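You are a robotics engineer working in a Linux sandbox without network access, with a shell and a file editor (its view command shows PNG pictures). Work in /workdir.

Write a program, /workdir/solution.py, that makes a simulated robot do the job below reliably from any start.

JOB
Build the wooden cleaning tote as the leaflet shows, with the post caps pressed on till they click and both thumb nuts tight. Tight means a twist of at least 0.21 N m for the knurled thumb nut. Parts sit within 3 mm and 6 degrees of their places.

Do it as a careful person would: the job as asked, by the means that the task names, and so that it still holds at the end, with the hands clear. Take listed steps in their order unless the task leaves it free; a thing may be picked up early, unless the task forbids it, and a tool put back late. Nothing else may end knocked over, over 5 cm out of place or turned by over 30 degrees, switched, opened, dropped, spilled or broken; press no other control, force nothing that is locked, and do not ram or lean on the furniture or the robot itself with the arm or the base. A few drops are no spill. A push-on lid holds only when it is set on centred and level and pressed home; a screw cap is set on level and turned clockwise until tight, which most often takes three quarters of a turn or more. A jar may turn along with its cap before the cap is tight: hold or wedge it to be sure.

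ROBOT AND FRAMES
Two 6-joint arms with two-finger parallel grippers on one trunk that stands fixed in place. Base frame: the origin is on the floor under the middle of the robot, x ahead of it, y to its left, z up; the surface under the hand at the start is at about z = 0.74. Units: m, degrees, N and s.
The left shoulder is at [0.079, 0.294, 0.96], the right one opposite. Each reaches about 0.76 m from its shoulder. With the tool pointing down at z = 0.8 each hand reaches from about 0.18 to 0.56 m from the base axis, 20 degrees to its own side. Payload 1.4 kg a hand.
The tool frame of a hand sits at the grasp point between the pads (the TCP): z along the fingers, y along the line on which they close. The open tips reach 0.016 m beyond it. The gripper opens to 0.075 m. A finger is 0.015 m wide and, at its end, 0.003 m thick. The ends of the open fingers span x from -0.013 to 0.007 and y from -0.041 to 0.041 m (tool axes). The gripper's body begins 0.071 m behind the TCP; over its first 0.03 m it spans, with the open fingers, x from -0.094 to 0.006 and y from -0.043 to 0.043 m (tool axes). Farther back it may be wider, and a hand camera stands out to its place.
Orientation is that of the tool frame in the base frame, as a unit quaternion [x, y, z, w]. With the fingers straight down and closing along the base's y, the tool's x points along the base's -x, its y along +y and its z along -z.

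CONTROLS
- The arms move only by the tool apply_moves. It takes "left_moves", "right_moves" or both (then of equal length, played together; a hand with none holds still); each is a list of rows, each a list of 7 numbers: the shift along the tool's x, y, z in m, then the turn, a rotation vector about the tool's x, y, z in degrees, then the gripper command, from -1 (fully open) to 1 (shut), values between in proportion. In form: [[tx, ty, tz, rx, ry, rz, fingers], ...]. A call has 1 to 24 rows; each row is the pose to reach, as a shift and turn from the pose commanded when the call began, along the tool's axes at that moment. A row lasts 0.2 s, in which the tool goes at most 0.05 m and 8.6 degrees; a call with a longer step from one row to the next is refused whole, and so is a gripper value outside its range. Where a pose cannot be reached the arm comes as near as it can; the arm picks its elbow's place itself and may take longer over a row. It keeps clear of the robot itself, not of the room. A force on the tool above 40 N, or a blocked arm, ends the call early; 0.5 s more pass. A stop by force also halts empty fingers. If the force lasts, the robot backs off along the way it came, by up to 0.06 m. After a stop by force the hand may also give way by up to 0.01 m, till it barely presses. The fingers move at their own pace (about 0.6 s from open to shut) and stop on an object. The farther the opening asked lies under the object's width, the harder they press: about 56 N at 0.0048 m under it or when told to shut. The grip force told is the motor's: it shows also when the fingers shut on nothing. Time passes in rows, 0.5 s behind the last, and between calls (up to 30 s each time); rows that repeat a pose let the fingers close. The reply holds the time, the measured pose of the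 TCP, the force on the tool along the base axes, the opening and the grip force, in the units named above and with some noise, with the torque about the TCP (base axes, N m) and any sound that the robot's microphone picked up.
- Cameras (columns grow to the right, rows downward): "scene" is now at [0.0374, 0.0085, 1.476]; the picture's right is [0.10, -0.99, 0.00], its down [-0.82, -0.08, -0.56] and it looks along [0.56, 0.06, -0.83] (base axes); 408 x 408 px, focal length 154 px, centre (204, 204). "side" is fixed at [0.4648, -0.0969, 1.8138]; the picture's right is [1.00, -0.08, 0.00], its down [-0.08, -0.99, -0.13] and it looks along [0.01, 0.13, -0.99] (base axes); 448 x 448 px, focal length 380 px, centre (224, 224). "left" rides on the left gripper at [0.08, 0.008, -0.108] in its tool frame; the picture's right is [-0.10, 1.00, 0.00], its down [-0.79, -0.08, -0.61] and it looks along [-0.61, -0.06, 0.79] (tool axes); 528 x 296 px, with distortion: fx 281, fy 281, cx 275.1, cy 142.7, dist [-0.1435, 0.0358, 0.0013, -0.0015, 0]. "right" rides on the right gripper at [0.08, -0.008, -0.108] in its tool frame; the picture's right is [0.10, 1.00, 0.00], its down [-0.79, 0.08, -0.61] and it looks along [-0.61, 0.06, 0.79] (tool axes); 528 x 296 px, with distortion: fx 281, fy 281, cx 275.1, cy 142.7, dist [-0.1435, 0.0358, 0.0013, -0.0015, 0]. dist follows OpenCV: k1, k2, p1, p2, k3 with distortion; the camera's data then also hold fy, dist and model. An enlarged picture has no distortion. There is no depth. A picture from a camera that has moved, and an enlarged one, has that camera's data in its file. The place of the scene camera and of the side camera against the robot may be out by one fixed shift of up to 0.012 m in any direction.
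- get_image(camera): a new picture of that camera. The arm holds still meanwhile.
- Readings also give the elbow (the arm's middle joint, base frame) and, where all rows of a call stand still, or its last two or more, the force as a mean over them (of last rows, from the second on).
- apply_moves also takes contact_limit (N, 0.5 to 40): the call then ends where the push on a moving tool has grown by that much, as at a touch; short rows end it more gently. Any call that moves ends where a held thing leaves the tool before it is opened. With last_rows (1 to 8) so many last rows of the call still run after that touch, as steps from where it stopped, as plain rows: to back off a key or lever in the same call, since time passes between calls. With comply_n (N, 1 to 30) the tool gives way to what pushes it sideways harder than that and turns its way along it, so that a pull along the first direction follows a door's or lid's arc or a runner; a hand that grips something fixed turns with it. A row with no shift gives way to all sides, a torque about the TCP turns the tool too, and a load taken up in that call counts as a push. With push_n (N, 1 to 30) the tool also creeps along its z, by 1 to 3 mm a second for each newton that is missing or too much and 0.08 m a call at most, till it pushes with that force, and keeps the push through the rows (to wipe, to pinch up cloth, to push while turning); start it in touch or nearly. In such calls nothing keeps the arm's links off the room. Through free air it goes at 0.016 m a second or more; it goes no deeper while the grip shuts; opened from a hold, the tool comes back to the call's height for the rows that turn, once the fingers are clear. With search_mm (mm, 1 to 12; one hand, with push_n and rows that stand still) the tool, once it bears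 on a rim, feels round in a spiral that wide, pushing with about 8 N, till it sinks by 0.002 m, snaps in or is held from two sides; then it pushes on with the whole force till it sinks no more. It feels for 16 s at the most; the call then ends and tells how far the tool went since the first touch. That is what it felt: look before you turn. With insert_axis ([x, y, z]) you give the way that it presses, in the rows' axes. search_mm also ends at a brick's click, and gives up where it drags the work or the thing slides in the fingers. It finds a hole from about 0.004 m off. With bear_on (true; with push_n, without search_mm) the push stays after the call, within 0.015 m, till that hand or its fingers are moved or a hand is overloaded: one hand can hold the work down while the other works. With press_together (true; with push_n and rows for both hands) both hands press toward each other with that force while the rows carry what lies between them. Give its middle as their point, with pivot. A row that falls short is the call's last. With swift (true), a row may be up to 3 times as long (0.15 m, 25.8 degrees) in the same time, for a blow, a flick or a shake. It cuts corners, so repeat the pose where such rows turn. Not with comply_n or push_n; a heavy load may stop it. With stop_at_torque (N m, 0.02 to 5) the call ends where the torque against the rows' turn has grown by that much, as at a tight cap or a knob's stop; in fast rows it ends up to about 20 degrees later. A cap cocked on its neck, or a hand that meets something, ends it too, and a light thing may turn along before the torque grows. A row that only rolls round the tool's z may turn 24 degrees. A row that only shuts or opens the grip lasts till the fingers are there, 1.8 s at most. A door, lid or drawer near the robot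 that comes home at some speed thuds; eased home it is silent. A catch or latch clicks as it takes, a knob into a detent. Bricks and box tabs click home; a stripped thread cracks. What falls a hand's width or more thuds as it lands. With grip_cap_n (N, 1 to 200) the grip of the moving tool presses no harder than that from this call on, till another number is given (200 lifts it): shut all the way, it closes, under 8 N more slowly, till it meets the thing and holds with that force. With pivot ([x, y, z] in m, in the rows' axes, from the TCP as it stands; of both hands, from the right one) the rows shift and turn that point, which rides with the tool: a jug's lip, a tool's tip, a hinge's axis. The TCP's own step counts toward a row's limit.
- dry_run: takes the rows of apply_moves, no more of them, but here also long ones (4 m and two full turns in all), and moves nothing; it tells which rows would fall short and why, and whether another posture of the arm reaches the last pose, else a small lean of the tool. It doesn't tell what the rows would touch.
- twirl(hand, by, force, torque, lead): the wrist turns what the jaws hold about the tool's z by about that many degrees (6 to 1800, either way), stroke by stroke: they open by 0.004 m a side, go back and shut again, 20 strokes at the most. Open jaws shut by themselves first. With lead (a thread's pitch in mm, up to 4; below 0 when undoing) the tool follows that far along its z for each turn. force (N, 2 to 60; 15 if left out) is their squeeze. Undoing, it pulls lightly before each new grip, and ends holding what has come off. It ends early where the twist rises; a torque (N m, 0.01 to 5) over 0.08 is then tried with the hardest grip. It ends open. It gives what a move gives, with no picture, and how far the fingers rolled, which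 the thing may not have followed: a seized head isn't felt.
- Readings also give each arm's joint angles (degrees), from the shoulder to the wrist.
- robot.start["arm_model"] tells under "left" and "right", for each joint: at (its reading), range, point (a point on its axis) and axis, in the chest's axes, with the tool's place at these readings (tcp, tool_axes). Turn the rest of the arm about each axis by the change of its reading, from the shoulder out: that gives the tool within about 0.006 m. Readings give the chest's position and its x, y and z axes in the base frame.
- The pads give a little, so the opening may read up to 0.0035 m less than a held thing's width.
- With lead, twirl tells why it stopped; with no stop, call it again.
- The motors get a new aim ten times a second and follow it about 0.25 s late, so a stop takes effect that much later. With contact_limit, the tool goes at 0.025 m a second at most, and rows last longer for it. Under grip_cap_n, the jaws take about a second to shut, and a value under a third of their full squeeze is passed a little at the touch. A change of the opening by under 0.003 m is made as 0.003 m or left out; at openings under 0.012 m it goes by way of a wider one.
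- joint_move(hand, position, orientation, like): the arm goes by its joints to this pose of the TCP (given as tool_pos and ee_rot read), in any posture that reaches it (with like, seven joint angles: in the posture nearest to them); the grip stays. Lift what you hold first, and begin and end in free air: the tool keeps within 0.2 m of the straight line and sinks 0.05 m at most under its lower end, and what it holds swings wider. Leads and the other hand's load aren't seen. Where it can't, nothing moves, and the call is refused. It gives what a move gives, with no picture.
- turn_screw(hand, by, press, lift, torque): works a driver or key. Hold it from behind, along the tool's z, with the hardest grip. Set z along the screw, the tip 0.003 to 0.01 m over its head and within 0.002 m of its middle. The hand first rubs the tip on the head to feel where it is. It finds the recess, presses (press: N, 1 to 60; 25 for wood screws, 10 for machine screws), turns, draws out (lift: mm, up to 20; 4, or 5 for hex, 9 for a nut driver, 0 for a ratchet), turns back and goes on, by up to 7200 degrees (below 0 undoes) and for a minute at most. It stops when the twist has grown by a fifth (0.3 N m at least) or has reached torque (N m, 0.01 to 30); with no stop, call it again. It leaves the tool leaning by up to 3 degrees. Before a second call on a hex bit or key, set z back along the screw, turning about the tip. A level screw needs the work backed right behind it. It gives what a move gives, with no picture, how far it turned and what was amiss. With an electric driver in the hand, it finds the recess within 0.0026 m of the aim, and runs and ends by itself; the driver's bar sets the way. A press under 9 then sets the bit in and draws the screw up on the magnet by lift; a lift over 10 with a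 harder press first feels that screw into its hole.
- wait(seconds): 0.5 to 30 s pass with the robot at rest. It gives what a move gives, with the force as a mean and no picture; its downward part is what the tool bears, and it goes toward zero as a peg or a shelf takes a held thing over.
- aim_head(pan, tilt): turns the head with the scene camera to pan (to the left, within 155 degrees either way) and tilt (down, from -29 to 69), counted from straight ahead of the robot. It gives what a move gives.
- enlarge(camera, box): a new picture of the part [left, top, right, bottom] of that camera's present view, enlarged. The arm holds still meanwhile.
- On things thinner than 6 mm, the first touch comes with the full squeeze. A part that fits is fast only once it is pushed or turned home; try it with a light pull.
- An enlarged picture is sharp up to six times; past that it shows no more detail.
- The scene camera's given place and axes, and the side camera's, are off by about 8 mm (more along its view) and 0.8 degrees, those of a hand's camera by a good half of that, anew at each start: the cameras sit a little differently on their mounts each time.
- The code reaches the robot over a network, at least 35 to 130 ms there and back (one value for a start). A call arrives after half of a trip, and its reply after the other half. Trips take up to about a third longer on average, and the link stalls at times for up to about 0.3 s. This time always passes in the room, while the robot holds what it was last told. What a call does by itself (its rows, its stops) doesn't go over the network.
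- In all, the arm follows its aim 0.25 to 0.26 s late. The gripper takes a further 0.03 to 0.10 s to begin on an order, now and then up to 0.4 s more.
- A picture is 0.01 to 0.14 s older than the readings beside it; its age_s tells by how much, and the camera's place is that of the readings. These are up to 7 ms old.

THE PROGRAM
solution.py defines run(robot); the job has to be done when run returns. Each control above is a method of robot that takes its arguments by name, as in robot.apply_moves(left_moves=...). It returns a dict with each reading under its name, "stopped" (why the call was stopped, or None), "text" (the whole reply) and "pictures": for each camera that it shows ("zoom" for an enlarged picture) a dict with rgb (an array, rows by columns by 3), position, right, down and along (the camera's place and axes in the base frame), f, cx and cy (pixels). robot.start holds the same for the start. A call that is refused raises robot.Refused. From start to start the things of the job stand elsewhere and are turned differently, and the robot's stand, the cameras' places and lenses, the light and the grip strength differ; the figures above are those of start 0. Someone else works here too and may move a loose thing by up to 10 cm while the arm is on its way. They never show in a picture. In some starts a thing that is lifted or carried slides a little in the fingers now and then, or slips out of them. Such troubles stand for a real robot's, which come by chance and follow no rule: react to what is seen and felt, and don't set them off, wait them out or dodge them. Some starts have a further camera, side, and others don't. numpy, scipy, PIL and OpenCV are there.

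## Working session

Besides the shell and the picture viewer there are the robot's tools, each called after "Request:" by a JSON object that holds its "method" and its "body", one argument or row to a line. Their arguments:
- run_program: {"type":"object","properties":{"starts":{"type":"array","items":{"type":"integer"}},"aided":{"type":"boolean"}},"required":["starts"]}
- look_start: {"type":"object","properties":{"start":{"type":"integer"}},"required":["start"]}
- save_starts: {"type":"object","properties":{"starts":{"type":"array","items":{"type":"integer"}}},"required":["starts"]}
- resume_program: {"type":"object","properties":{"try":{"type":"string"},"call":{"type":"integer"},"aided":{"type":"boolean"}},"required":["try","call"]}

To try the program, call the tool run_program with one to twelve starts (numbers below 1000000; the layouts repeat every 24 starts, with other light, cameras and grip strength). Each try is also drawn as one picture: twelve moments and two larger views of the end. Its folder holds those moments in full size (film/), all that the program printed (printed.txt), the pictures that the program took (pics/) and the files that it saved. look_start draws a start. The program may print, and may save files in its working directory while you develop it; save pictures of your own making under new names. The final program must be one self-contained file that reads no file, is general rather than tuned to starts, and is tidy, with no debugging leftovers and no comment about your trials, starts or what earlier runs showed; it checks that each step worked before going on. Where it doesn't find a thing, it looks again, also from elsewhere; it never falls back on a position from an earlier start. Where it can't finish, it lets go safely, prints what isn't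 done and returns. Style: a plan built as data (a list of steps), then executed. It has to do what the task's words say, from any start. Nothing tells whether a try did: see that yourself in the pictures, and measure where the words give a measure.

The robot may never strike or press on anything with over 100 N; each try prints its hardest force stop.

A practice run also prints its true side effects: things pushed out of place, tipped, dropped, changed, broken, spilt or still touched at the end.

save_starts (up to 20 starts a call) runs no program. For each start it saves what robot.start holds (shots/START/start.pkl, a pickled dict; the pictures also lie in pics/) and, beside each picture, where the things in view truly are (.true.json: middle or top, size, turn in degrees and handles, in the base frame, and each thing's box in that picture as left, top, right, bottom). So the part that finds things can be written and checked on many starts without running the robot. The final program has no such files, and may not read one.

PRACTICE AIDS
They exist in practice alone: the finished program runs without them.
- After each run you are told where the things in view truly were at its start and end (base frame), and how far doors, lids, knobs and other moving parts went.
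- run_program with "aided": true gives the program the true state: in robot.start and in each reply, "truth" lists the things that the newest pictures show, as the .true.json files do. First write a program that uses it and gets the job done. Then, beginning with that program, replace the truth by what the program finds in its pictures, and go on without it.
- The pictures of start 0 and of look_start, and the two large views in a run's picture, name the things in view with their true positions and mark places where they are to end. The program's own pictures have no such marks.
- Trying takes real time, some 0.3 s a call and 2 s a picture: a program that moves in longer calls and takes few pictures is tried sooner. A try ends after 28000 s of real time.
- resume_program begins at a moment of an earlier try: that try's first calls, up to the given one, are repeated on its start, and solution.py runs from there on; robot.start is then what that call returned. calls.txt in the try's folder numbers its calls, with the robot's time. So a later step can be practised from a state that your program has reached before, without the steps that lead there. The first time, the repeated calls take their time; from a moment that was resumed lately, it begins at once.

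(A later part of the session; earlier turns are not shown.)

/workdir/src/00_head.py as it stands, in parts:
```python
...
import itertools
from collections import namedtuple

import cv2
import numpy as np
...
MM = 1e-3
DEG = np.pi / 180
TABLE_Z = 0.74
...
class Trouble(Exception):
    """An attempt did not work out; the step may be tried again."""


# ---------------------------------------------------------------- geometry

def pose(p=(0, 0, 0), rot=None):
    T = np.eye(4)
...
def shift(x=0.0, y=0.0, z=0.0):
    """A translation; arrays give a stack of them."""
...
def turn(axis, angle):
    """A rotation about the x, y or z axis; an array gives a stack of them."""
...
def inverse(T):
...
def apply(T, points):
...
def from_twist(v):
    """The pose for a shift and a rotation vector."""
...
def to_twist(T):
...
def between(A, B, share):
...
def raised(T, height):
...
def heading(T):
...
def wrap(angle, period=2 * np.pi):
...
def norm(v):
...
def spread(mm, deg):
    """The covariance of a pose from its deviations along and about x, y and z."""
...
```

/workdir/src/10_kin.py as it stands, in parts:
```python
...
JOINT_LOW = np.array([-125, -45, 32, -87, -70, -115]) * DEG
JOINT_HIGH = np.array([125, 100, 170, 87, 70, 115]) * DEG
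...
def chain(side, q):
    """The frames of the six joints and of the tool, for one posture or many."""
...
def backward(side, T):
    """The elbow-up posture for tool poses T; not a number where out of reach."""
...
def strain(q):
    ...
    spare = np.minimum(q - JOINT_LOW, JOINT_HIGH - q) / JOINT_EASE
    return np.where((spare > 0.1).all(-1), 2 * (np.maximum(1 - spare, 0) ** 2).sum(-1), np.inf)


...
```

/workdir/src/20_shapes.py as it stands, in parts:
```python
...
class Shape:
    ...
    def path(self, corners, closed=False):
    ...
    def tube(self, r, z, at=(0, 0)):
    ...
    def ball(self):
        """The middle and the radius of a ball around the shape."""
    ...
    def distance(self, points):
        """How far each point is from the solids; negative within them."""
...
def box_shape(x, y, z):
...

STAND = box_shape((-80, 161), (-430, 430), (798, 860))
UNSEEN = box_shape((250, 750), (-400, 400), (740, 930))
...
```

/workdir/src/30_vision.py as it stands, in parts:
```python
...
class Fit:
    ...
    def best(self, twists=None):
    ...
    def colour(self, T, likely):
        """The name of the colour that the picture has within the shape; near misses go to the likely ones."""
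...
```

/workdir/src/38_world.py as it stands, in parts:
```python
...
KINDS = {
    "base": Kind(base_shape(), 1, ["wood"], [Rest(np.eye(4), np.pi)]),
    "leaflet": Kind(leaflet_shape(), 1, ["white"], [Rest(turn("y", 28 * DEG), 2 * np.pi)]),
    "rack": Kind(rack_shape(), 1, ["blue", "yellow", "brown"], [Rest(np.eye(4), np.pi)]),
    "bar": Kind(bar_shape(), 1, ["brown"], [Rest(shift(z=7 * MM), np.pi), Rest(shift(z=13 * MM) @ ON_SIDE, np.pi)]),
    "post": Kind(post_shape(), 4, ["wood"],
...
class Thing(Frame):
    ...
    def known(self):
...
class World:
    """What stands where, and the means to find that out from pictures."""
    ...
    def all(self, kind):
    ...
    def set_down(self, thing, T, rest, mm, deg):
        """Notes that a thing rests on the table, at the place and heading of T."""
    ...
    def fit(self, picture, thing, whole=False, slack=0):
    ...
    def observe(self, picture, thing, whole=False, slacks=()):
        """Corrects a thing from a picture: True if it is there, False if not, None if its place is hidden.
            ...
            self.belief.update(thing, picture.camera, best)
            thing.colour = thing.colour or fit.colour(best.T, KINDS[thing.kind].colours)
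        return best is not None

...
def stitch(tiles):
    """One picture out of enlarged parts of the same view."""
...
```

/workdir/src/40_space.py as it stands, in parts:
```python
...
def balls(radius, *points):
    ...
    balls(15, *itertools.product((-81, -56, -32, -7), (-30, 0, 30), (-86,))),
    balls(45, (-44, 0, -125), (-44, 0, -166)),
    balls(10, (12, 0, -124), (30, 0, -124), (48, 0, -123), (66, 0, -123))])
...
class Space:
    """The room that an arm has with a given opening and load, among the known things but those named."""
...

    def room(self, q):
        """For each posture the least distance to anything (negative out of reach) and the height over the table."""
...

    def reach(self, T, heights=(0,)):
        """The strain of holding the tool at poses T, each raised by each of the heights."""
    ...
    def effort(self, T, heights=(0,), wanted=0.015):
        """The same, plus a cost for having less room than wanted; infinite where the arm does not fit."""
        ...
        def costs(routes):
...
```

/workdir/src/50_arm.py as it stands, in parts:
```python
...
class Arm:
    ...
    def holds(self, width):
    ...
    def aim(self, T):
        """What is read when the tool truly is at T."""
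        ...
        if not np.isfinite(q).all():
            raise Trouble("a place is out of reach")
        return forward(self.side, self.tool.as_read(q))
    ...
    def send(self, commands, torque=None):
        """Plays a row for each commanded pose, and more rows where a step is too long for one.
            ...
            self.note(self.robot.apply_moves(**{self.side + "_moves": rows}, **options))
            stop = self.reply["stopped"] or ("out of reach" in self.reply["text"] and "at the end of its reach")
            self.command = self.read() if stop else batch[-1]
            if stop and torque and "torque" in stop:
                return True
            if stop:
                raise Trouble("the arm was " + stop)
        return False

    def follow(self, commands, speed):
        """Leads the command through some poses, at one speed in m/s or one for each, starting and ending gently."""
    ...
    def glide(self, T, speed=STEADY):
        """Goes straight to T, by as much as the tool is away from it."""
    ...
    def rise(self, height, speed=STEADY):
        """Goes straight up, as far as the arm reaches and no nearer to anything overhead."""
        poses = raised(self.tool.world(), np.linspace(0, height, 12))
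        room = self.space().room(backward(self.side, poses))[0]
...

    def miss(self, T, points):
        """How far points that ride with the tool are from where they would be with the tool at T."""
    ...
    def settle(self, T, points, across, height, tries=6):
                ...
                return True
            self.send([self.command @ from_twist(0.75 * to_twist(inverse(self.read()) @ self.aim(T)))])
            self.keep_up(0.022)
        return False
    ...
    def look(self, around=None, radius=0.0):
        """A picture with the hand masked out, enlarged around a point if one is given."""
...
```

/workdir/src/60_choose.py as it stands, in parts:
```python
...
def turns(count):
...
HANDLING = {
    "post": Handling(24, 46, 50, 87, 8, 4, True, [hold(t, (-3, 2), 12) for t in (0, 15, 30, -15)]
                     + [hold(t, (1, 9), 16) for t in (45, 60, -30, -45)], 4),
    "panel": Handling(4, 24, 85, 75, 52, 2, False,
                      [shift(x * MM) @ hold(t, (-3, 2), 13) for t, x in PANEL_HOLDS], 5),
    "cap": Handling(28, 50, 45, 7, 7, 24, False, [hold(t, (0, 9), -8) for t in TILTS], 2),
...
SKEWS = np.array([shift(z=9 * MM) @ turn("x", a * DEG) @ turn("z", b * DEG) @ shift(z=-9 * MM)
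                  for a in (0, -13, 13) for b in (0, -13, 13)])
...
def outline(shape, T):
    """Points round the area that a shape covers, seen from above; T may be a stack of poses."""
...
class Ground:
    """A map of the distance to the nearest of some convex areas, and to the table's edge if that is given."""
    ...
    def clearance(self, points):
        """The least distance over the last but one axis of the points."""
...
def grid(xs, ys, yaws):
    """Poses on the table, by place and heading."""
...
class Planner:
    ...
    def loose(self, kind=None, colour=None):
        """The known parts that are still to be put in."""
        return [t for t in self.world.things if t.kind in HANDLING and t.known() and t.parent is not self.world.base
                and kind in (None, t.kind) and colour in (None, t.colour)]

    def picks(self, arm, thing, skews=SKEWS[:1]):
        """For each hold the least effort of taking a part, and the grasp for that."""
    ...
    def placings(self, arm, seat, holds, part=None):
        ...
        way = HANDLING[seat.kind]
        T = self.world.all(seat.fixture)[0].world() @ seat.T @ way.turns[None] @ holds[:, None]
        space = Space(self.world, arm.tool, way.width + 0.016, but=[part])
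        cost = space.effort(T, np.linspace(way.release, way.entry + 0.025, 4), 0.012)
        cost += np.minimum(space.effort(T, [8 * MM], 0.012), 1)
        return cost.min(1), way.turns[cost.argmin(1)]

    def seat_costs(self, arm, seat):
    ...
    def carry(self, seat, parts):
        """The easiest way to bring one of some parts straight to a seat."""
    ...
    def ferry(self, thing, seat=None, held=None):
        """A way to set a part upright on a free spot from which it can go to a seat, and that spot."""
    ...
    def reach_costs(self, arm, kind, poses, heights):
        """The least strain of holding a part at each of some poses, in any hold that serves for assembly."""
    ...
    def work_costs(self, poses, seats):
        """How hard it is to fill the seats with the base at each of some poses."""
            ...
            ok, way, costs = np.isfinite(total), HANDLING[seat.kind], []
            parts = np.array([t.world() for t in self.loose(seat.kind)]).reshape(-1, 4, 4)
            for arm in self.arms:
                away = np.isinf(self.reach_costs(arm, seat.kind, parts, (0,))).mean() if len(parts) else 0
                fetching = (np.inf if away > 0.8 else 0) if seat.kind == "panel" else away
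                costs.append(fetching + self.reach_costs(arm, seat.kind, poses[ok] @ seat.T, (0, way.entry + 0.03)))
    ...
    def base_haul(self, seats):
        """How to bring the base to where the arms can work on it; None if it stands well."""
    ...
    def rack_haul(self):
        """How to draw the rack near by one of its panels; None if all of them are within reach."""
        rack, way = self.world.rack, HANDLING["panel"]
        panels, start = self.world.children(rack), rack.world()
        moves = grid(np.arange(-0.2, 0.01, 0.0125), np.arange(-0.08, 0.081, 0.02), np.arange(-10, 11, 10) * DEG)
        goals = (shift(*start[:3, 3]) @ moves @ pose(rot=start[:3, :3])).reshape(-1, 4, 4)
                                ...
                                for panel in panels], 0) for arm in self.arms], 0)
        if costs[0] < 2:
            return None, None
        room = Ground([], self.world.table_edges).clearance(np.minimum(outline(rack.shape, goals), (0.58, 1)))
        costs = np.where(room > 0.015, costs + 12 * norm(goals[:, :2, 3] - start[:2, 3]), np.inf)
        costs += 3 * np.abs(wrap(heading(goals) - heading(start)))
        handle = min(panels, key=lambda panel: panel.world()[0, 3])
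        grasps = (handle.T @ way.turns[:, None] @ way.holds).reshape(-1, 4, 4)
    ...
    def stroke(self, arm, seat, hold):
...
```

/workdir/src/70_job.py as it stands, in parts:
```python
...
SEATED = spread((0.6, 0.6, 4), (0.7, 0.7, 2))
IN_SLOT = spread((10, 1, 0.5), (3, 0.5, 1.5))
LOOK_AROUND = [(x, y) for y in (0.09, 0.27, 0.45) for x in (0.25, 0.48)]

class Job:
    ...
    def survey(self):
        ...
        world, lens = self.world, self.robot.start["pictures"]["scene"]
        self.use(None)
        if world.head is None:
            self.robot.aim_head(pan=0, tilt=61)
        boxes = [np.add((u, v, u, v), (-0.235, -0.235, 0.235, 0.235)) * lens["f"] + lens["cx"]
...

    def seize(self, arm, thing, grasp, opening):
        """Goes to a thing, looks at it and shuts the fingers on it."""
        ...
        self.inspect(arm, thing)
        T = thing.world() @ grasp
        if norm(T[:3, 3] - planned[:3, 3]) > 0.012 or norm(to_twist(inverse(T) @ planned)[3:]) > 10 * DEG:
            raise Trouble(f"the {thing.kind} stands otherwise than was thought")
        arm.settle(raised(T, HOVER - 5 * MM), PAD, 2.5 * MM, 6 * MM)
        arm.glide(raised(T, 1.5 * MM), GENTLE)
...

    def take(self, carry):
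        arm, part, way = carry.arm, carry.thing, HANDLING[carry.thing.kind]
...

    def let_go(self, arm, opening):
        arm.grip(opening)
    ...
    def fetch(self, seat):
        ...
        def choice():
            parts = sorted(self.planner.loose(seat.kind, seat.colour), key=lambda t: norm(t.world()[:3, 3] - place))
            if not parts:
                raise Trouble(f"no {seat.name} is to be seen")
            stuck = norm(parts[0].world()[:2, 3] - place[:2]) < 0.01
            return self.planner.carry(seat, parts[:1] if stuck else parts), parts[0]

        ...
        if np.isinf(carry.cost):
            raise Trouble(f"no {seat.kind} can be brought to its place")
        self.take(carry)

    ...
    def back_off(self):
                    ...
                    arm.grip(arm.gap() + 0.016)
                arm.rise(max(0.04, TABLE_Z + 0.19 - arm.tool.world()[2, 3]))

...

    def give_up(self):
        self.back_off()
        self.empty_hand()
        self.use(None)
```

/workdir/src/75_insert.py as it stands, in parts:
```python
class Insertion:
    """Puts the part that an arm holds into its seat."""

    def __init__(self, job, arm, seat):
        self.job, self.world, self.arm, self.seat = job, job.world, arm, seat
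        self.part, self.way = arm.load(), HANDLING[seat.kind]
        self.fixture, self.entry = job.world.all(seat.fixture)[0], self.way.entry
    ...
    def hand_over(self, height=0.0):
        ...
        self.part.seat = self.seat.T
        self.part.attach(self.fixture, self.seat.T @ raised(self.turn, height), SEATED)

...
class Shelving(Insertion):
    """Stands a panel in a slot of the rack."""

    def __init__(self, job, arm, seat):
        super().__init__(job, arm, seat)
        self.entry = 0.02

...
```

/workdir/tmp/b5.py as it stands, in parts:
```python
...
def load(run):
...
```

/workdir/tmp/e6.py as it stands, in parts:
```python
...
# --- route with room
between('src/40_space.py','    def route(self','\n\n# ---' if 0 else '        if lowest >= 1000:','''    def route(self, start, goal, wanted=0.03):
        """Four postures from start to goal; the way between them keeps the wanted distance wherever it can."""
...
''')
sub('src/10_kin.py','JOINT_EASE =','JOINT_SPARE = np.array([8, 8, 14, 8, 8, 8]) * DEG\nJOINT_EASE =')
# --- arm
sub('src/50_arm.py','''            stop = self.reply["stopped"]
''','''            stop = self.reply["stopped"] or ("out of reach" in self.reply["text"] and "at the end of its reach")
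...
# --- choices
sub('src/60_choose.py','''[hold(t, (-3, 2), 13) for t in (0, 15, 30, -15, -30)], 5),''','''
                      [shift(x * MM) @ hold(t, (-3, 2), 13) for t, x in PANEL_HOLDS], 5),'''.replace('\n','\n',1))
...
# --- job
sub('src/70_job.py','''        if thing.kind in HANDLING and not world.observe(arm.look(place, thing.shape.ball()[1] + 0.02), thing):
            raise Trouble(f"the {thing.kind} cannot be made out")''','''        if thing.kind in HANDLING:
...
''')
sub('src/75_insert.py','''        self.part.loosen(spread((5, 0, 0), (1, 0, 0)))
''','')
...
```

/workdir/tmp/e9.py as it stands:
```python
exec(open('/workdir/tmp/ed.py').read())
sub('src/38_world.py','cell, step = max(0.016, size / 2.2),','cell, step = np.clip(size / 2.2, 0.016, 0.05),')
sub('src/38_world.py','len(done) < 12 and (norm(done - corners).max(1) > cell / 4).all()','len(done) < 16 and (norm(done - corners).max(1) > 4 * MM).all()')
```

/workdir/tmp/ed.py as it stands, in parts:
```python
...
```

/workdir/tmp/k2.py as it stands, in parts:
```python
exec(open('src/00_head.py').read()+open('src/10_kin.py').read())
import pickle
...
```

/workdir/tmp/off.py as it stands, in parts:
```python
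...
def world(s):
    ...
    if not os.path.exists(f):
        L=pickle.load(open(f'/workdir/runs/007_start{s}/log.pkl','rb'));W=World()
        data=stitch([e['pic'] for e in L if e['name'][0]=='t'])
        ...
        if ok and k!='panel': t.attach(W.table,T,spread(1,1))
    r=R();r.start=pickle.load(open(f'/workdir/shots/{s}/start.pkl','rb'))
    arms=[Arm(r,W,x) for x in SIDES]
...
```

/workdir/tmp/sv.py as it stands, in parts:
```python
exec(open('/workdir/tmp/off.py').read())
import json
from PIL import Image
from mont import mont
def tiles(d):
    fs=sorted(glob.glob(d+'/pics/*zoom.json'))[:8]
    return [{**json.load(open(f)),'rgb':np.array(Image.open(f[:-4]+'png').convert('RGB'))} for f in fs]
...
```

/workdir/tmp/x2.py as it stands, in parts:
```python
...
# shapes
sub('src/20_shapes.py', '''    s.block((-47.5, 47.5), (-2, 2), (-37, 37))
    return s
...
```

View /workdir/tmp/m.png

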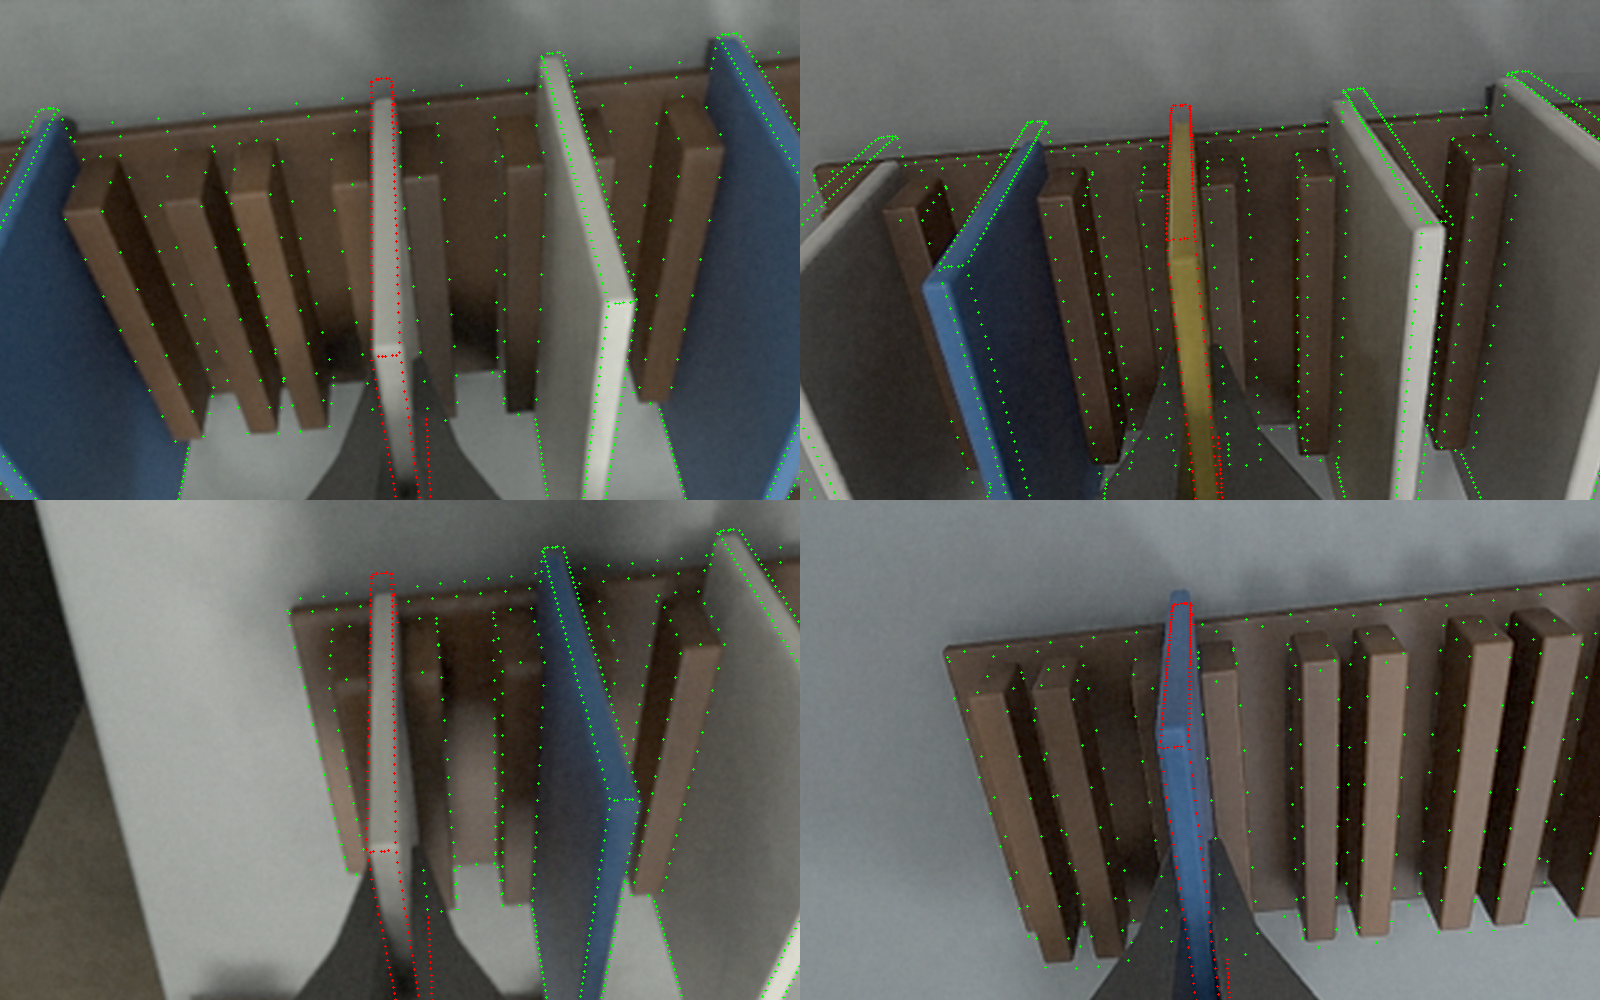

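```bash
cd /workdir && python3 - <<'E'
exec(open('/workdir/tmp/ed.py').read())
# -- reach
sub('src/00_head.py','''    """An attempt did not work out; the step may be tried again."""
''','''    """An attempt did not work out; the step may be tried again."""


class OutOfReach(Trouble):
    """The arm went as far as it can, and no harm is done."""
''')
sub('src/00_head.py','from collections import namedtuple\n','from collections import namedtuple\nfrom contextlib import suppress\n')
sub('src/10_kin.py','''    return np.where((spare > 0.1).all(-1), 2 * (np.maximum(1 - spare, 0) ** 2).sum(-1), np.inf)''',
'''    cost = 2 * np.maximum(1 - spare, 0) ** 2 + 5 * np.maximum(1 - 2 * spare, 0) ** 2
    return np.where((spare > 0.1).all(-1), cost.sum(-1), np.inf)''')
sub('src/50_arm.py','raise Trouble("a place is out of reach")','raise OutOfReach("a place is out of reach")')
sub('src/50_arm.py','''            stop = self.reply["stopped"] or ("out of reach" in self.reply["text"] and "at the end of its reach")
            self.command = self.read() if stop else batch[-1]
''','''            stop, short = self.reply["stopped"], "out of reach" in self.reply["text"]
            self.command = self.read() if stop or short else batch[-1]
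''')
sub('src/50_arm.py','''                raise Trouble("the arm was " + stop)
''','''                raise Trouble("the arm was " + stop)
            if short:
                raise OutOfReach("the arm is at the end of its reach")
''')
between('src/50_arm.py','''        poses = raised(self.tool.world(), np.linspace(0, height, 12))''','''    def miss(''','''        poses, space = raised(self.tool.world(), np.linspace(0, height, 12)), self.space()
        room = space.room(backward(self.side, poses))[0]
        blocked = np.isinf(space.reach(poses)) | ((room < 4 * MM) & (room < np.maximum.accumulate(room) - 4 * MM))
        with suppress(OutOfReach):
            self.glide(poses[blocked[1:].argmax() if blocked[1:].any() else -1], speed)

''')
sub('src/50_arm.py','''            self.send([self.command @ from_twist(0.75 * to_twist(inverse(self.read()) @ self.aim(T)))])
''','''            with suppress(OutOfReach):
                self.send([self.command @ from_twist(0.75 * to_twist(inverse(self.read()) @ self.aim(T)))])
''')
# -- body
sub('src/20_shapes.py','''STAND = box_shape(''','''def body_shape():
    """The stand, the shoulders and the head's mast, with the distance that the robot itself keeps from them."""
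    s = box_shape((-90, 170), (-439, 439), (789, 869))
    s.tube(58, (860, 1020), (60, 300))
    s.tube(58, (860, 1020), (60, -300))
    s.tube(45, (860, 1500))
    return s


BODY = body_shape()
STAND = box_shape(''')
sub('src/40_space.py','balls(45, (-44, 0, -125), (-44, 0, -166))','balls(40, (-44, 0, -125), (-44, 0, -166))')
between('src/40_space.py','''    def room(self, q):''','''    def reach(self''','''    def centres(self, q):
        frames = chain(self.side, q)
        return np.concatenate([apply(frames[k], part[:, :3]) for k, part in self.parts], -2)

    def room(self, q):
        """For each posture the least distance to anything (negative out of reach) and the height over the table."""
        read = self.tool.as_read(q)
        ok = ((read > JOINT_LOW - 8 * DEG) & (read < JOINT_HIGH + 2 * DEG)).all(-1)
        room, height = np.full(ok.shape, -1.0), np.zeros(ok.shape)
        centres = self.centres(q[ok])
        radii = np.broadcast_to(self.radii, centres.shape[:2])
        heights = centres[..., 2] - radii - self.table_z
        gaps = np.where(self.may_touch & (heights > 0), self.FAR, np.minimum(heights, self.FAR))
        for shape, T, points in [(*thing, centres) for thing in self.obstacles] + [(BODY, np.eye(4), self.centres(read[ok]))]:
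            corners = apply(T, shape.corners())
            near = heights + self.table_z < corners[:, 2].max() + self.FAR
            near[near] = (np.abs(points[near] - corners.mean(0)) - radii[near][:, None]
                          < np.ptp(corners, axis=0) / 2 + self.FAR).all(1)
            if near.any():
                gaps[near] = np.minimum(gaps[near], shape.distance(apply(inverse(T), points[near])) - radii[near])
        room[ok], height[ok] = gaps.min(1), heights.min(1)
        return room, height

''')
# -- placings with ways in
sub('src/60_choose.py','''        T = self.world.all(seat.fixture)[0].world() @ seat.T @ way.turns[None] @ holds[:, None]
        space = Space(self.world, arm.tool, way.width + 0.016, but=[part])
        cost = space.effort(T, np.linspace(way.release, way.entry + 0.025, 4), 0.012)
        cost += np.minimum(space.effort(T, [8 * MM], 0.012), 1)
''','''        place, grasps = self.world.all(seat.fixture)[0].world() @ seat.T, way.turns[None] @ holds[:, None]
        space, top = Space(self.world, arm.tool, way.width + 0.016, but=[part]), way.entry + 0.025
        cost = np.maximum(space.effort(place @ grasps, np.linspace(way.release, top, 4), 0.012),
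                          np.min([space.reach(place @ offsets[0] @ grasps, [top]) for offsets in seat.ways_in], 0) / 2)
        cost += np.minimum(space.effort(place @ grasps, [8 * MM], 0.012), 1)
''')
# -- colours
sub('src/60_choose.py','''        """The known parts that are still to be put in."""
        return [t for t in self.world.things if t.kind in HANDLING and t.known() and t.parent is not self.world.base
                and kind in (None, t.kind) and colour in (None, t.colour)]''','''        """The known parts that are still to be put in; one whose colour has not been seen may have any."""
        return [t for t in self.world.things if t.kind in HANDLING and t.known() and t.parent is not self.world.base
                and kind in (None, t.kind) and (colour is None or t.colour in (None, colour))]''')
sub('src/38_world.py','''            thing.colour = thing.colour or fit.colour(best.T, KINDS[thing.kind].colours)
''','''            if thing.parent in (self.table, self.rack):
                thing.colour = fit.colour(best.T, KINDS[thing.kind].colours) or thing.colour
''')
between('src/70_job.py','''    def take(self, carry):''','''    def let_go(''','''    def take(self, carry, colour=None):
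        arm, part, way = carry.arm, carry.thing, HANDLING[carry.thing.kind]
        self.seize(arm, part, carry.grasp, way.opening, colour)
        picture, doubt = arm.look(part.world()[:3, 3], part.shape.ball()[1] + 0.01), IN_GRIP
        if part.parent is self.world.rack and self.world.observe(picture, self.world.rack, True):
            doubt = FROM_SLOT
        off = to_twist(inverse(arm.tool.world()) @ part.world() @ carry.grasp) * (1, 0, 1, 0, 1, 0)
        part.attach(arm.tool, from_twist(off) @ inverse(carry.hold), doubt)
        self.tries = 0
        self.check_load(arm, picture)
        arm.rise(max(way.lift, way.entry) + 5 * MM)
        self.check_load(arm)

''')
sub('src/70_job.py','''LOOK_AROUND =''','''IN_GRIP, FROM_SLOT = spread((1.5, 0.3, 1.5), (0.7, 2, 0.7)), spread((1.2, 0.3, 0.6), (0.7, 0.4, 0.7))
LOOK_AROUND =''')
sub('src/70_job.py','def seize(self, arm, thing, grasp, opening):','def seize(self, arm, thing, grasp, opening, colour=None):')
sub('src/70_job.py','''        T = thing.world() @ grasp
        if norm(''','''        T = thing.world() @ grasp
        if colour not in (None, thing.colour):
            raise Trouble(f"the {thing.kind} is not {colour}")
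        if norm(''')
sub('src/70_job.py','''            if not parts:
                raise''','''            if not parts:
                for part in self.planner.loose(seat.kind):
                    part.colour = None
                raise''')
sub('src/70_job.py','''can be brought to its place")
        self.take(carry)''','''can be brought to its place")
        self.take(carry, seat.colour)''')
sub('src/70_job.py','arm.rise(max(0.04, TABLE_Z + 0.19 - arm.tool.world()[2, 3]))','arm.rise(np.clip(TABLE_Z + 0.24 - arm.tool.world()[2, 3], 0, 0.15))')
sub('src/75_insert.py','''    """Puts the part that an arm holds into its seat."""

''','''    """Puts the part that an arm holds into its seat."""

    DOUBT = SEATED

''')
sub('src/75_insert.py','raised(self.turn, height), SEATED)','raised(self.turn, height), self.DOUBT)')
sub('src/75_insert.py','''    """Stands a panel in a slot of the rack."""

''','''    """Stands a panel in a slot of the rack."""

    DOUBT = spread((3, 1, 0.3), (2, 0.3, 1))

''')
E
grep -n "IN_GRIP" src/*.py; cat tmp/r2.py | head -30
```

```text
src/70_job.py:8:IN_GRIP, FROM_SLOT = spread((1.5, 0.3, 1.5), (0.7, 2, 0.7)), spread((1.2, 0.3, 0.6), (0.7, 0.4, 0.7))
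src/70_job.py:165:        picture, doubt = arm.look(part.world()[:3, 3], part.shape.ball()[1] + 0.01), IN_GRIP
exec(open('/workdir/tmp/off.py').read())
W,arms,P=world(0)
W.set_down(W.base,shift(.367,.127)@turn('z',-96*DEG),W.base.rest,1,1)
for s in SEATS[:-1]:
    t=P.loose(s.kind,s.colour)[0];t.attach(W.base,s.T,spread(1,1));t.seat=s.T
way=HANDLING['nut']
for seat in NUTS:
  for arm in arms:
    print((W.base.world()@seat.T)[:3,3]*1e3,arm.side,P.placings(arm,seat,way.holds)[0],[len(P.stroke(arm,seat,h)) for h in way.holds])
    T=W.base.world()@seat.T@way.turns@way.holds[0]
    print(np.nanmin(backward(arm.side,raised(T,.0345))[:,3])/DEG)
```

```bash
cd /workdir && cat > tmp/r3.py <<'E'
exec(open('/workdir/tmp/off.py').read())
for s in map(int,sys.argv[1:]):
    W,arms,P=world(s); line=[]
    for t in P.loose():
        c=np.array([P.picks(a,t,SKEWS if t.kind!='panel' else SKEWS[:1])[0] for a in arms])
        if c.min()>2.5: line.append('%s(%d,%d) %.1f %s h%d'%(t.kind,*(t.world()[:2,3]*1e3),c.min(),'LR'[c.min(1).argmin()],c.min(0).argmin()))
    print(s,'; '.join(line))
E
OMP_NUM_THREADS=1 python3 tmp/r3.py 0 1 2 3 4 5 6 7 8 9 10 11
```

```text
0 Traceback (most recent call last):
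  File "/workdir/tmp/r3.py", line 3, in <module>
    W,arms,P=world(s); line=[]
             ~~~~~^^^
  File "<string>", line 10, in world
FileNotFoundError: [Errno 2] No such file or directory: '/workdir/runs/007_start1/log.pkl'
```

```bash
cd /workdir && python3 - <<'E'
exec(open('/workdir/tmp/ed.py').read())
between('tmp/off.py',"        L=pickle.load(open(f'/workdir/runs/007","        W.head=","""        import json
        from PIL import Image
        d=[d for d in sorted(glob.glob(f'/workdir/runs/*_start{s}')) if len(glob.glob(d+'/pics/*zoom.json'))>=8][-1];W=World()
        data=stitch([{**json.load(open(g)),'rgb':np.array(Image.open(g[:-4]+'png').convert('RGB'))} for g in sorted(glob.glob(d+'/pics/*zoom.json'))[:8]])
""")
sub('tmp/off.py',"pickle.load(open(f'/workdir/shots/{s}/start.pkl','rb'))","pickle.load(open('/workdir/shots/0/start.pkl','rb'))")
E
rm tmp/W*.pkl; (OMP_NUM_THREADS=1 python3 tmp/r3.py 0 1 2 3 4 5 > tmp/a.txt & OMP_NUM_THREADS=1 python3 tmp/r3.py 6 7 8 9 10 11 > tmp/b.txt; wait); cat tmp/a.txt tmp/b.txt
```

```text
0 
1 panel(588,397) inf L h0; panel(622,394) inf L h0
2 
3 
4 post(670,35) 4.5 L h5; panel(597,291) inf L h0; panel(630,297) inf L h0; panel(664,303) inf L h0
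5 
6 cap(190,-77) inf L h0
7 panel(556,378) inf L h0; panel(589,386) inf L h0; panel(622,394) inf L h0; panel(655,403) inf L h0
8 
9 post(176,63) inf L h0; panel(180,434) inf L h0
10 post(674,95) 5.7 L h4; panel(646,327) inf L h0; panel(616,343) inf L h0
11 post(195,-374) 5.8 R h5
```

```bash
cd /workdir && cat > tmp/r4.py <<'E'
exec(open('/workdir/tmp/off.py').read())
s,kind=int(sys.argv[1]),sys.argv[2]
W,arms,P=world(s); t=min(P.loose(kind),key=lambda t:t.world()[0,3]); way=HANDLING[kind]
if len(sys.argv)>3: t.T[:2,3]=float(sys.argv[3]),float(sys.argv[4])
print(t.world()[:3,3]*1e3,[(o.kind,(o.world()[:2,3]*1e3).round()) for o in P.loose() if o is not t and norm(o.world()[:2,3]-t.world()[:2,3])<.15])
for arm in arms:
    for alone in (0,1):
        sp=arm.space(way.opening,[t]+(P.loose() if alone else []))
        T=t.world()@way.alike[None]@way.holds[:,None]; T=T[:,T[0,:,2,2]<0]
        hs=np.array([0,.2,.5,1])*way.lift; r=sp.reach(T,hs)
        room=np.min([sp.room(backward(arm.side,raised(T,h)))[0] for h in hs],0); room[np.isinf(r)]=-1
        print(arm.side,alone,(room.max(1)*1e3).round(),r[np.arange(len(r)),room.argmax(1)])
E
export OMP_NUM_THREADS=1; python3 tmp/r4.py 6 cap .187 -.088; python3 tmp/r4.py 9 post;  python3 tmp/r4.py 9 panel; grep -o '"grooved post", "centre": [^]]*' shots/9/pics/*scene*.true.json; python3 -c "
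import json,glob
for f in glob.glob('/workdir/shots/9/pics/*.true.json'):
    j=json.load(open(f)); j=j if isinstance(j,list) else j.get('things',j)
    print([t['centre'] for t in j if 'grooved' in t['name']])"
```

```text
[187. -88. 751.] [('post', array([ 267., -136.])), ('post', array([243., -84.]))]
left 0 [-12. -30.  -2. -19.  -8.  -8.] [0.  0.  0.  0.2 0.  2. ]
left 1 [-12. -30.   6. -19.   8.  -8.] [0.  0.  0.  0.2 0.  2. ]
right 0 [-12. -30.  -2. -24.  -8. -17.] [0.  0.  0.  0.4 0.  0. ]
right 1 [-12. -30.   6. -24.   6. -17.] [0.  0.  0.  0.4 0.  0. ]
[176.2  63.2 780. ] [('post', array([234., -19.])), ('nut', array([271.,  43.]))]
left 0 [-12. -24. -30.  -9. -36. -50.  -5.  -5.] [0.  0.  0.  0.  3.8 2.2 0.  0. ]
left 1 [-12. -24. -30.  -9. -36. -50.  -5.  -5.] [0.  0.  0.  0.  3.8 2.2 0.  0. ]
right 0 [-12. -24. -30.  -9. -34. -33.  -5. -63.] [0.  0.  0.  0.  0.  0.2 0.3 0.1]
right 1 [-12. -24. -30.  -9. -34. -33.  -5. -63.] [0.  0.  0.  0.  0.  0.2 0.3 0.1]
[181.  434.7 782.8] [('bar', array([237., 322.])), ('panel', array([215., 435.])), ('panel', array([249., 435.])), ('panel', array([283., 435.])), ('panel', array([317., 436.]))]
left 0 [-21. -21. -23. -10.  -8.] [0.  0.5 2.8 0.  0. ]
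left 1 [-21. -21. -23. -10.  -8.] [0.  0.5 2.8 0.  0. ]
right 0 [-1000. -1000. -1000. -1000. -1000.] [inf inf inf inf inf]
right 1 [-1000. -1000. -1000. -1000. -1000.] [inf inf inf inf inf]
"grooved post", "centre": [0.212, -0.213, 0.78
"grooved post", "centre": [0.184, 0.056, 0.78
"grooved post", "centre": [0.242, -0.026, 0.78
"grooved post", "centre": [0.438, 0.071, 0.78
[[0.212, -0.213, 0.78], [0.184, 0.056, 0.78], [0.242, -0.026, 0.78], [0.438, 0.071, 0.78]]
[[0.212, -0.213, 0.78], [0.184, 0.056, 0.78], [0.242, -0.026, 0.78], [0.438, 0.071, 0.78]]
[[0.212, -0.213, 0.78], [0.184, 0.056, 0.78], [0.242, -0.026, 0.78], [0.438, 0.071, 0.78]]
[[0.212, -0.213, 0.78], [0.184, 0.056, 0.78], [0.242, -0.026, 0.78], [0.438, 0.071, 0.78]]
```

```bash
cd /workdir && python3 - <<'E'
exec(open('/workdir/tmp/ed.py').read())
sub('src/20_shapes.py','box_shape((-90, 170), (-439, 439), (789, 869))','box_shape((-90, 166), (-435, 435), (793, 865))')
sub('src/60_choose.py','moves = grid(np.arange(-0.2, 0.01, 0.0125)','moves = grid(np.arange(-0.2, 0.06, 0.0125)')
sub('src/60_choose.py','''        if costs[0] < 2:
''','''        costs[np.min([(goals @ panel.seat)[:, 0, 3] for panel in panels], 0) < 0.205] = np.inf
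        if costs[0] < 2:
''')
sub('src/60_choose.py','key=lambda panel: panel.world()[0, 3])','key=lambda panel: abs(panel.world()[0, 3] - 0.29))')
sub('src/60_choose.py','How to draw the rack near by one of its panels','How to move the rack by one of its panels')
between('src/70_job.py','''    def give_up(self):''','''        self.use(None)

''','''    def give_up(self):
        """Sets down what is held, if need be just on the nearest free spot, and takes the hands clear."""
        self.back_off()
        with suppress(Trouble):
            self.empty_hand()
        arm = self.holder()
        if arm:
            self.back_off()
            self.put_down(arm, self.planner.ferry(arm.load(), None, arm)[1])
''') if 0 else None
E
cat > tmp/r5.py <<'E'
exec(open('/workdir/tmp/off.py').read())
for s in map(int,sys.argv[1:]):
    W,arms,P=world(s); t0=time.time(); out=[s]
    P.reserved=[footprint(W.rack)]
    try:
        h,_=P.rack_haul()
        if h:
            out.append('rack %.1f %s turn %.0f bl %d'%(h.cost,(h.path[-1][:2,3]-h.path[0][:2,3])*1e3,wrap(heading(h.path[-1])-heading(h.path[0]))/DEG,len(h.blockers))); W.set_down(W.rack,h.path[-1],W.rack.rest,1,1)
        now=P.work_costs(W.base.world()[None],SEATS)[0]; h=P.base_haul(SEATS)
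        out.append('now %.1f'%now)
        if h:
            out.append('base %.1f %s->%s yaw %.0f->%.0f bl %d'%(h.cost,h.path[0][:2,3]*1e3,h.path[-1][:2,3]*1e3,heading(h.path[0])/DEG,heading(h.path[-1])/DEG,len(h.blockers))); W.set_down(W.base,h.path[-1],W.base.rest,1,1)
        for t in P.loose():
            if t.kind!='panel': t.parent=None
        cs=[]
        for seat in SEATS:
            c=[P.seat_costs(a,seat).min() for a in arms]
            if seat.kind=='panel': c=[c[int(W.rack.world()[1,3]<0)]]
            cs.append(min(c))
            if seat.kind=='nut': cs.append(max(len(P.stroke(a,seat,T)) for a in arms for T in HANDLING['nut'].holds[:2]))
            t=[t for t in W.all(seat.kind) if t.parent is not W.base][0]; t.attach(W.base,seat.T,spread(1,1)); t.seat=seat.T
        out.append(np.array(cs))
    except Trouble as e: out.append(e)
    print(*out,'%.0fs'%(time.time()-t0))
E
export OMP_NUM_THREADS=1;(python3 tmp/r5.py 0 1 2 3 4 5 > tmp/a.txt & python3 tmp/r5.py 6 7 8 9 10 11 > tmp/b.txt; wait); cat tmp/a.txt tmp/b.txt | sed 's/  */ /g'
```

```text
0 now inf base 10.5 [558.7 209.9]->[410. 140.] yaw -7->68 bl 2 [ 0. 0. 0. 0. 1. 0. 0. 0. 0. 0. 0. 0. 0. 0. 0. 0. 0. 30. 0. 22.] 4s
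1 rack 1.3 [-87.5 0. ] turn 0 bl 0 now inf base 6.8 [481.8 88. ]->[395. 80.] yaw -94->-94 bl 1 [ 0. 0. 0. 0. 1. 1.2 0. 0.1 0.5 0. 0. 0. 0. 0. 0. 0. 0.1 20. 0. 30. ] 7s
2 now inf base 4.5 [399.6 -10.9]->[365. -80.] yaw -92->-77 bl 1 [ 0. 0. 0. 0. 1.7 1.8 1.7 0.6 0.6 inf 0. 0. 0. 0. 0. 0. 0. 24. 0. 30. ] 7s
3 now inf base 7.4 [474.1 7.5]->[350. -0.] yaw -85->-85 bl 1 [ 0. 0. 0. 0. 1. 1.5 1.1 0.6 0.6 0.6 0. 0. 0. 0. 0. 0. 0.1 18. 0. 31. ] 3s
4 rack 1.7 [-137.5 0. ] turn 0 bl 0 now inf base 9.9 [550. -39.2]->[350. 20.] yaw -88->-88 bl 2 [ 0. 0. 0. 0. 1. 1.2 0. 0.6 0.6 0.3 0. 0. 0. 0. 0. 0. 0. 20. 0. 31. ] 4s
5 now 6.1 base 3.6 [417.9 159.8]->[380. 120.] yaw -89->-104 bl 0 [ 0. 0. 0. 0. 1. 0. 0. 0. 0. 0. 0. 0. 0. 0. 0. 0. 0. 24. 0. 31.] 2s
6 now 7.6 base 4.5 [412.5 76.6]->[395. 100.] yaw -88->-103 bl 0 [ 0. 0. 0. 0. 1. 1.1 0. 0. 0. 0. 0. 0. 0. 0. 0. 0. 0. 21. 0. 31. ] 3s
7 rack 1.8 [-150. 0.] turn 0 bl 0 now inf base 10.1 [514.8 51. ]->[350. 120.] yaw 89->89 bl 3 [ 0. 0. 0. 0. 1. 0.1 0. 0. 0. 0. 0. 0. 0. 0. 0. 0. 0. 31. 0. 30. ] 8s
8 now inf base 8.3 [548.7 181.2]->[350. 140.] yaw -20->-95 bl 1 [ 0. 0. 0. 0. 1. 0. 0. 0. 0. 0. 0. 0. 0. 0. 0. 0. 0. 31. 0. 31.] 6s
9 there is no way to move the rack 1s
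10 rack 1.6 [-112.5 0. ] turn 0 bl 0 now inf base 8.8 [514.4 133.9]->[365. 120.] yaw 90->90 bl 2 [ 0. 0. 0. 0. 1. 0.2 0. 0. 0.1 0. 0. 0. 0. 0. 0. 0. 0. 31. 0. 26. ] 5s
11 now inf base 9.7 [460.2 48. ]->[380. 40.] yaw -9->81 bl 2 [ 0. 0. 0. 0. 1. 0.6 0.3 0. 1.5 0. 0. 0. 0. 0. 0. 0. 0. 30. 0.4 17. ] 2s
```

```bash
cd /workdir && cat > tmp/r6.py <<'E'
exec(open('/workdir/tmp/off.py').read())
W,arms,P=world(2); print(W.rack.world()[:2,3],W.all('leaflet')[0].world()[:2,3],heading(W.all('leaflet')[0].world())/DEG)
W.set_down(W.base,shift(.365,-.08)@turn('z',-77*DEG),W.base.rest,1,1)
for t in P.loose():
    if t.kind!='panel': t.parent=None
seat=END_PANELS[0]; way=HANDLING['panel']
for arm in arms:
    sp=arm.space(.02); T=W.base.world()@seat.T@way.turns[None]@way.holds[:,None]; hs=np.linspace(way.release,way.entry+.025,4)
    print(arm.side,sp.reach(T,hs).T,np.min([sp.room(backward(arm.side,raised(T,h)))[0] for h in hs],0).T*1e3)
    print(P.reach_costs(arm,'panel',np.array([t.world() for t in P.loose('panel')]),(0,)))
W,arms,P=world(9); print(W.rack.world()[:2,3], footprint(W.rack).max(0),footprint(W.rack).min(0))
print(Ground([],W.table_edges).clearance(outline(W.rack.shape,shift(np.arange(0,.06,.0125))@W.rack.world())))
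E
OMP_NUM_THREADS=1 python3 tmp/r6.py
```

```text
[0.4 0.2] [ 0.6 -0.3] -0.5952297435259974
left [[inf inf inf inf inf]
 [inf inf inf inf inf]] [[-1000. -1000. -1000. -1000. -1000.]
 [-1000. -1000. -1000. -1000. -1000.]]
[0. 0. 0. 0. 0. 0. 0.]
right [[ 0.  0.  0. inf inf]
 [inf inf inf inf inf]] [[   40.     38.9    35.2    40.  -1000. ]
 [-1000.  -1000.  -1000.  -1000.  -1000. ]]
[ 1.  2. inf inf inf inf inf]
[0.3 0.4] [0.4 0.5] [0.2 0.4]
[0. 0. 0. 0. 0.]
```

```bash
cd /workdir && python3 - <<'E'
exec(open('/workdir/tmp/ed.py').read())
sub('src/60_choose.py','clearance(np.minimum(outline(rack.shape, goals), (0.58, 1)))','clearance(np.clip(outline(rack.shape, goals), (0.27, -1), (0.58, 1)))')
sub('src/60_choose.py','for t in self.loose(seat.kind)]).reshape(-1, 4, 4)','for t in self.loose(seat.kind, seat.colour)]).reshape(-1, 4, 4)')
sub('src/60_choose.py','fetching = (np.inf if away > 0.8 else 0) if seat.kind == "panel" else away','fetching = (np.inf if away > 0.8 else 8 * away) if seat.kind == "panel" else away')
E
export OMP_NUM_THREADS=1;(python3 tmp/r5.py 2 3 4 > tmp/a.txt & python3 tmp/r5.py 9 11 1 > tmp/b.txt; wait); cat tmp/a.txt tmp/b.txt | sed 's/  */ /g'
```

```text
2 now inf base 5.7 [399.6 -10.9]->[335. -0.] yaw -92->-92 bl 0 [ 0. 0. 0. 0. 1. 1.2 0. 0.6 0.6 0.5 0. 0. 0. 0. 0. 0. 0. 20. 0. 31. ] 2s
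3 now inf base 7.4 [474.1 7.5]->[350. -0.] yaw -85->-85 bl 1 [ 0. 0. 0. 0. 1. 1.5 1.1 0.6 0.6 0.6 0. 0. 0. 0. 0. 0. 0.1 18. 0. 31. ] 3s
4 rack 1.7 [-137.5 0. ] turn 0 bl 0 now inf base 9.9 [550. -39.2]->[350. 20.] yaw -88->-88 bl 2 [ 0. 0. 0. 0. 1. 1.2 0. 0.6 0.6 0.3 0. 0. 0. 0. 0. 0. 0. 20. 0. 31. ] 4s
9 rack 0.3 [25. 0.] turn 0 bl 0 now 2.8 [ 0. 0. 0. 0. 1. 0. 0.1 1. 1. 0. 0. 0. 0. 0. 0. 0. 0. 30. 0. 31. ] 3s
11 now inf base 9.7 [460.2 48. ]->[380. 40.] yaw -9->81 bl 2 [ 0. 0. 0. 0. 1. 0.6 0.3 0. 1.5 0. 0. 0. 0. 0. 0. 0. 0. 30. 0.4 17. ] 3s
1 rack 1.3 [-87.5 0. ] turn 0 bl 0 now inf base 6.8 [481.8 88. ]->[395. 80.] yaw -94->-94 bl 1 [ 0. 0. 0. 0. 1. 1.2 0. 0.1 0.5 0. 0. 0. 0. 0. 0. 0. 0.1 20. 0. 30. ] 8s
```

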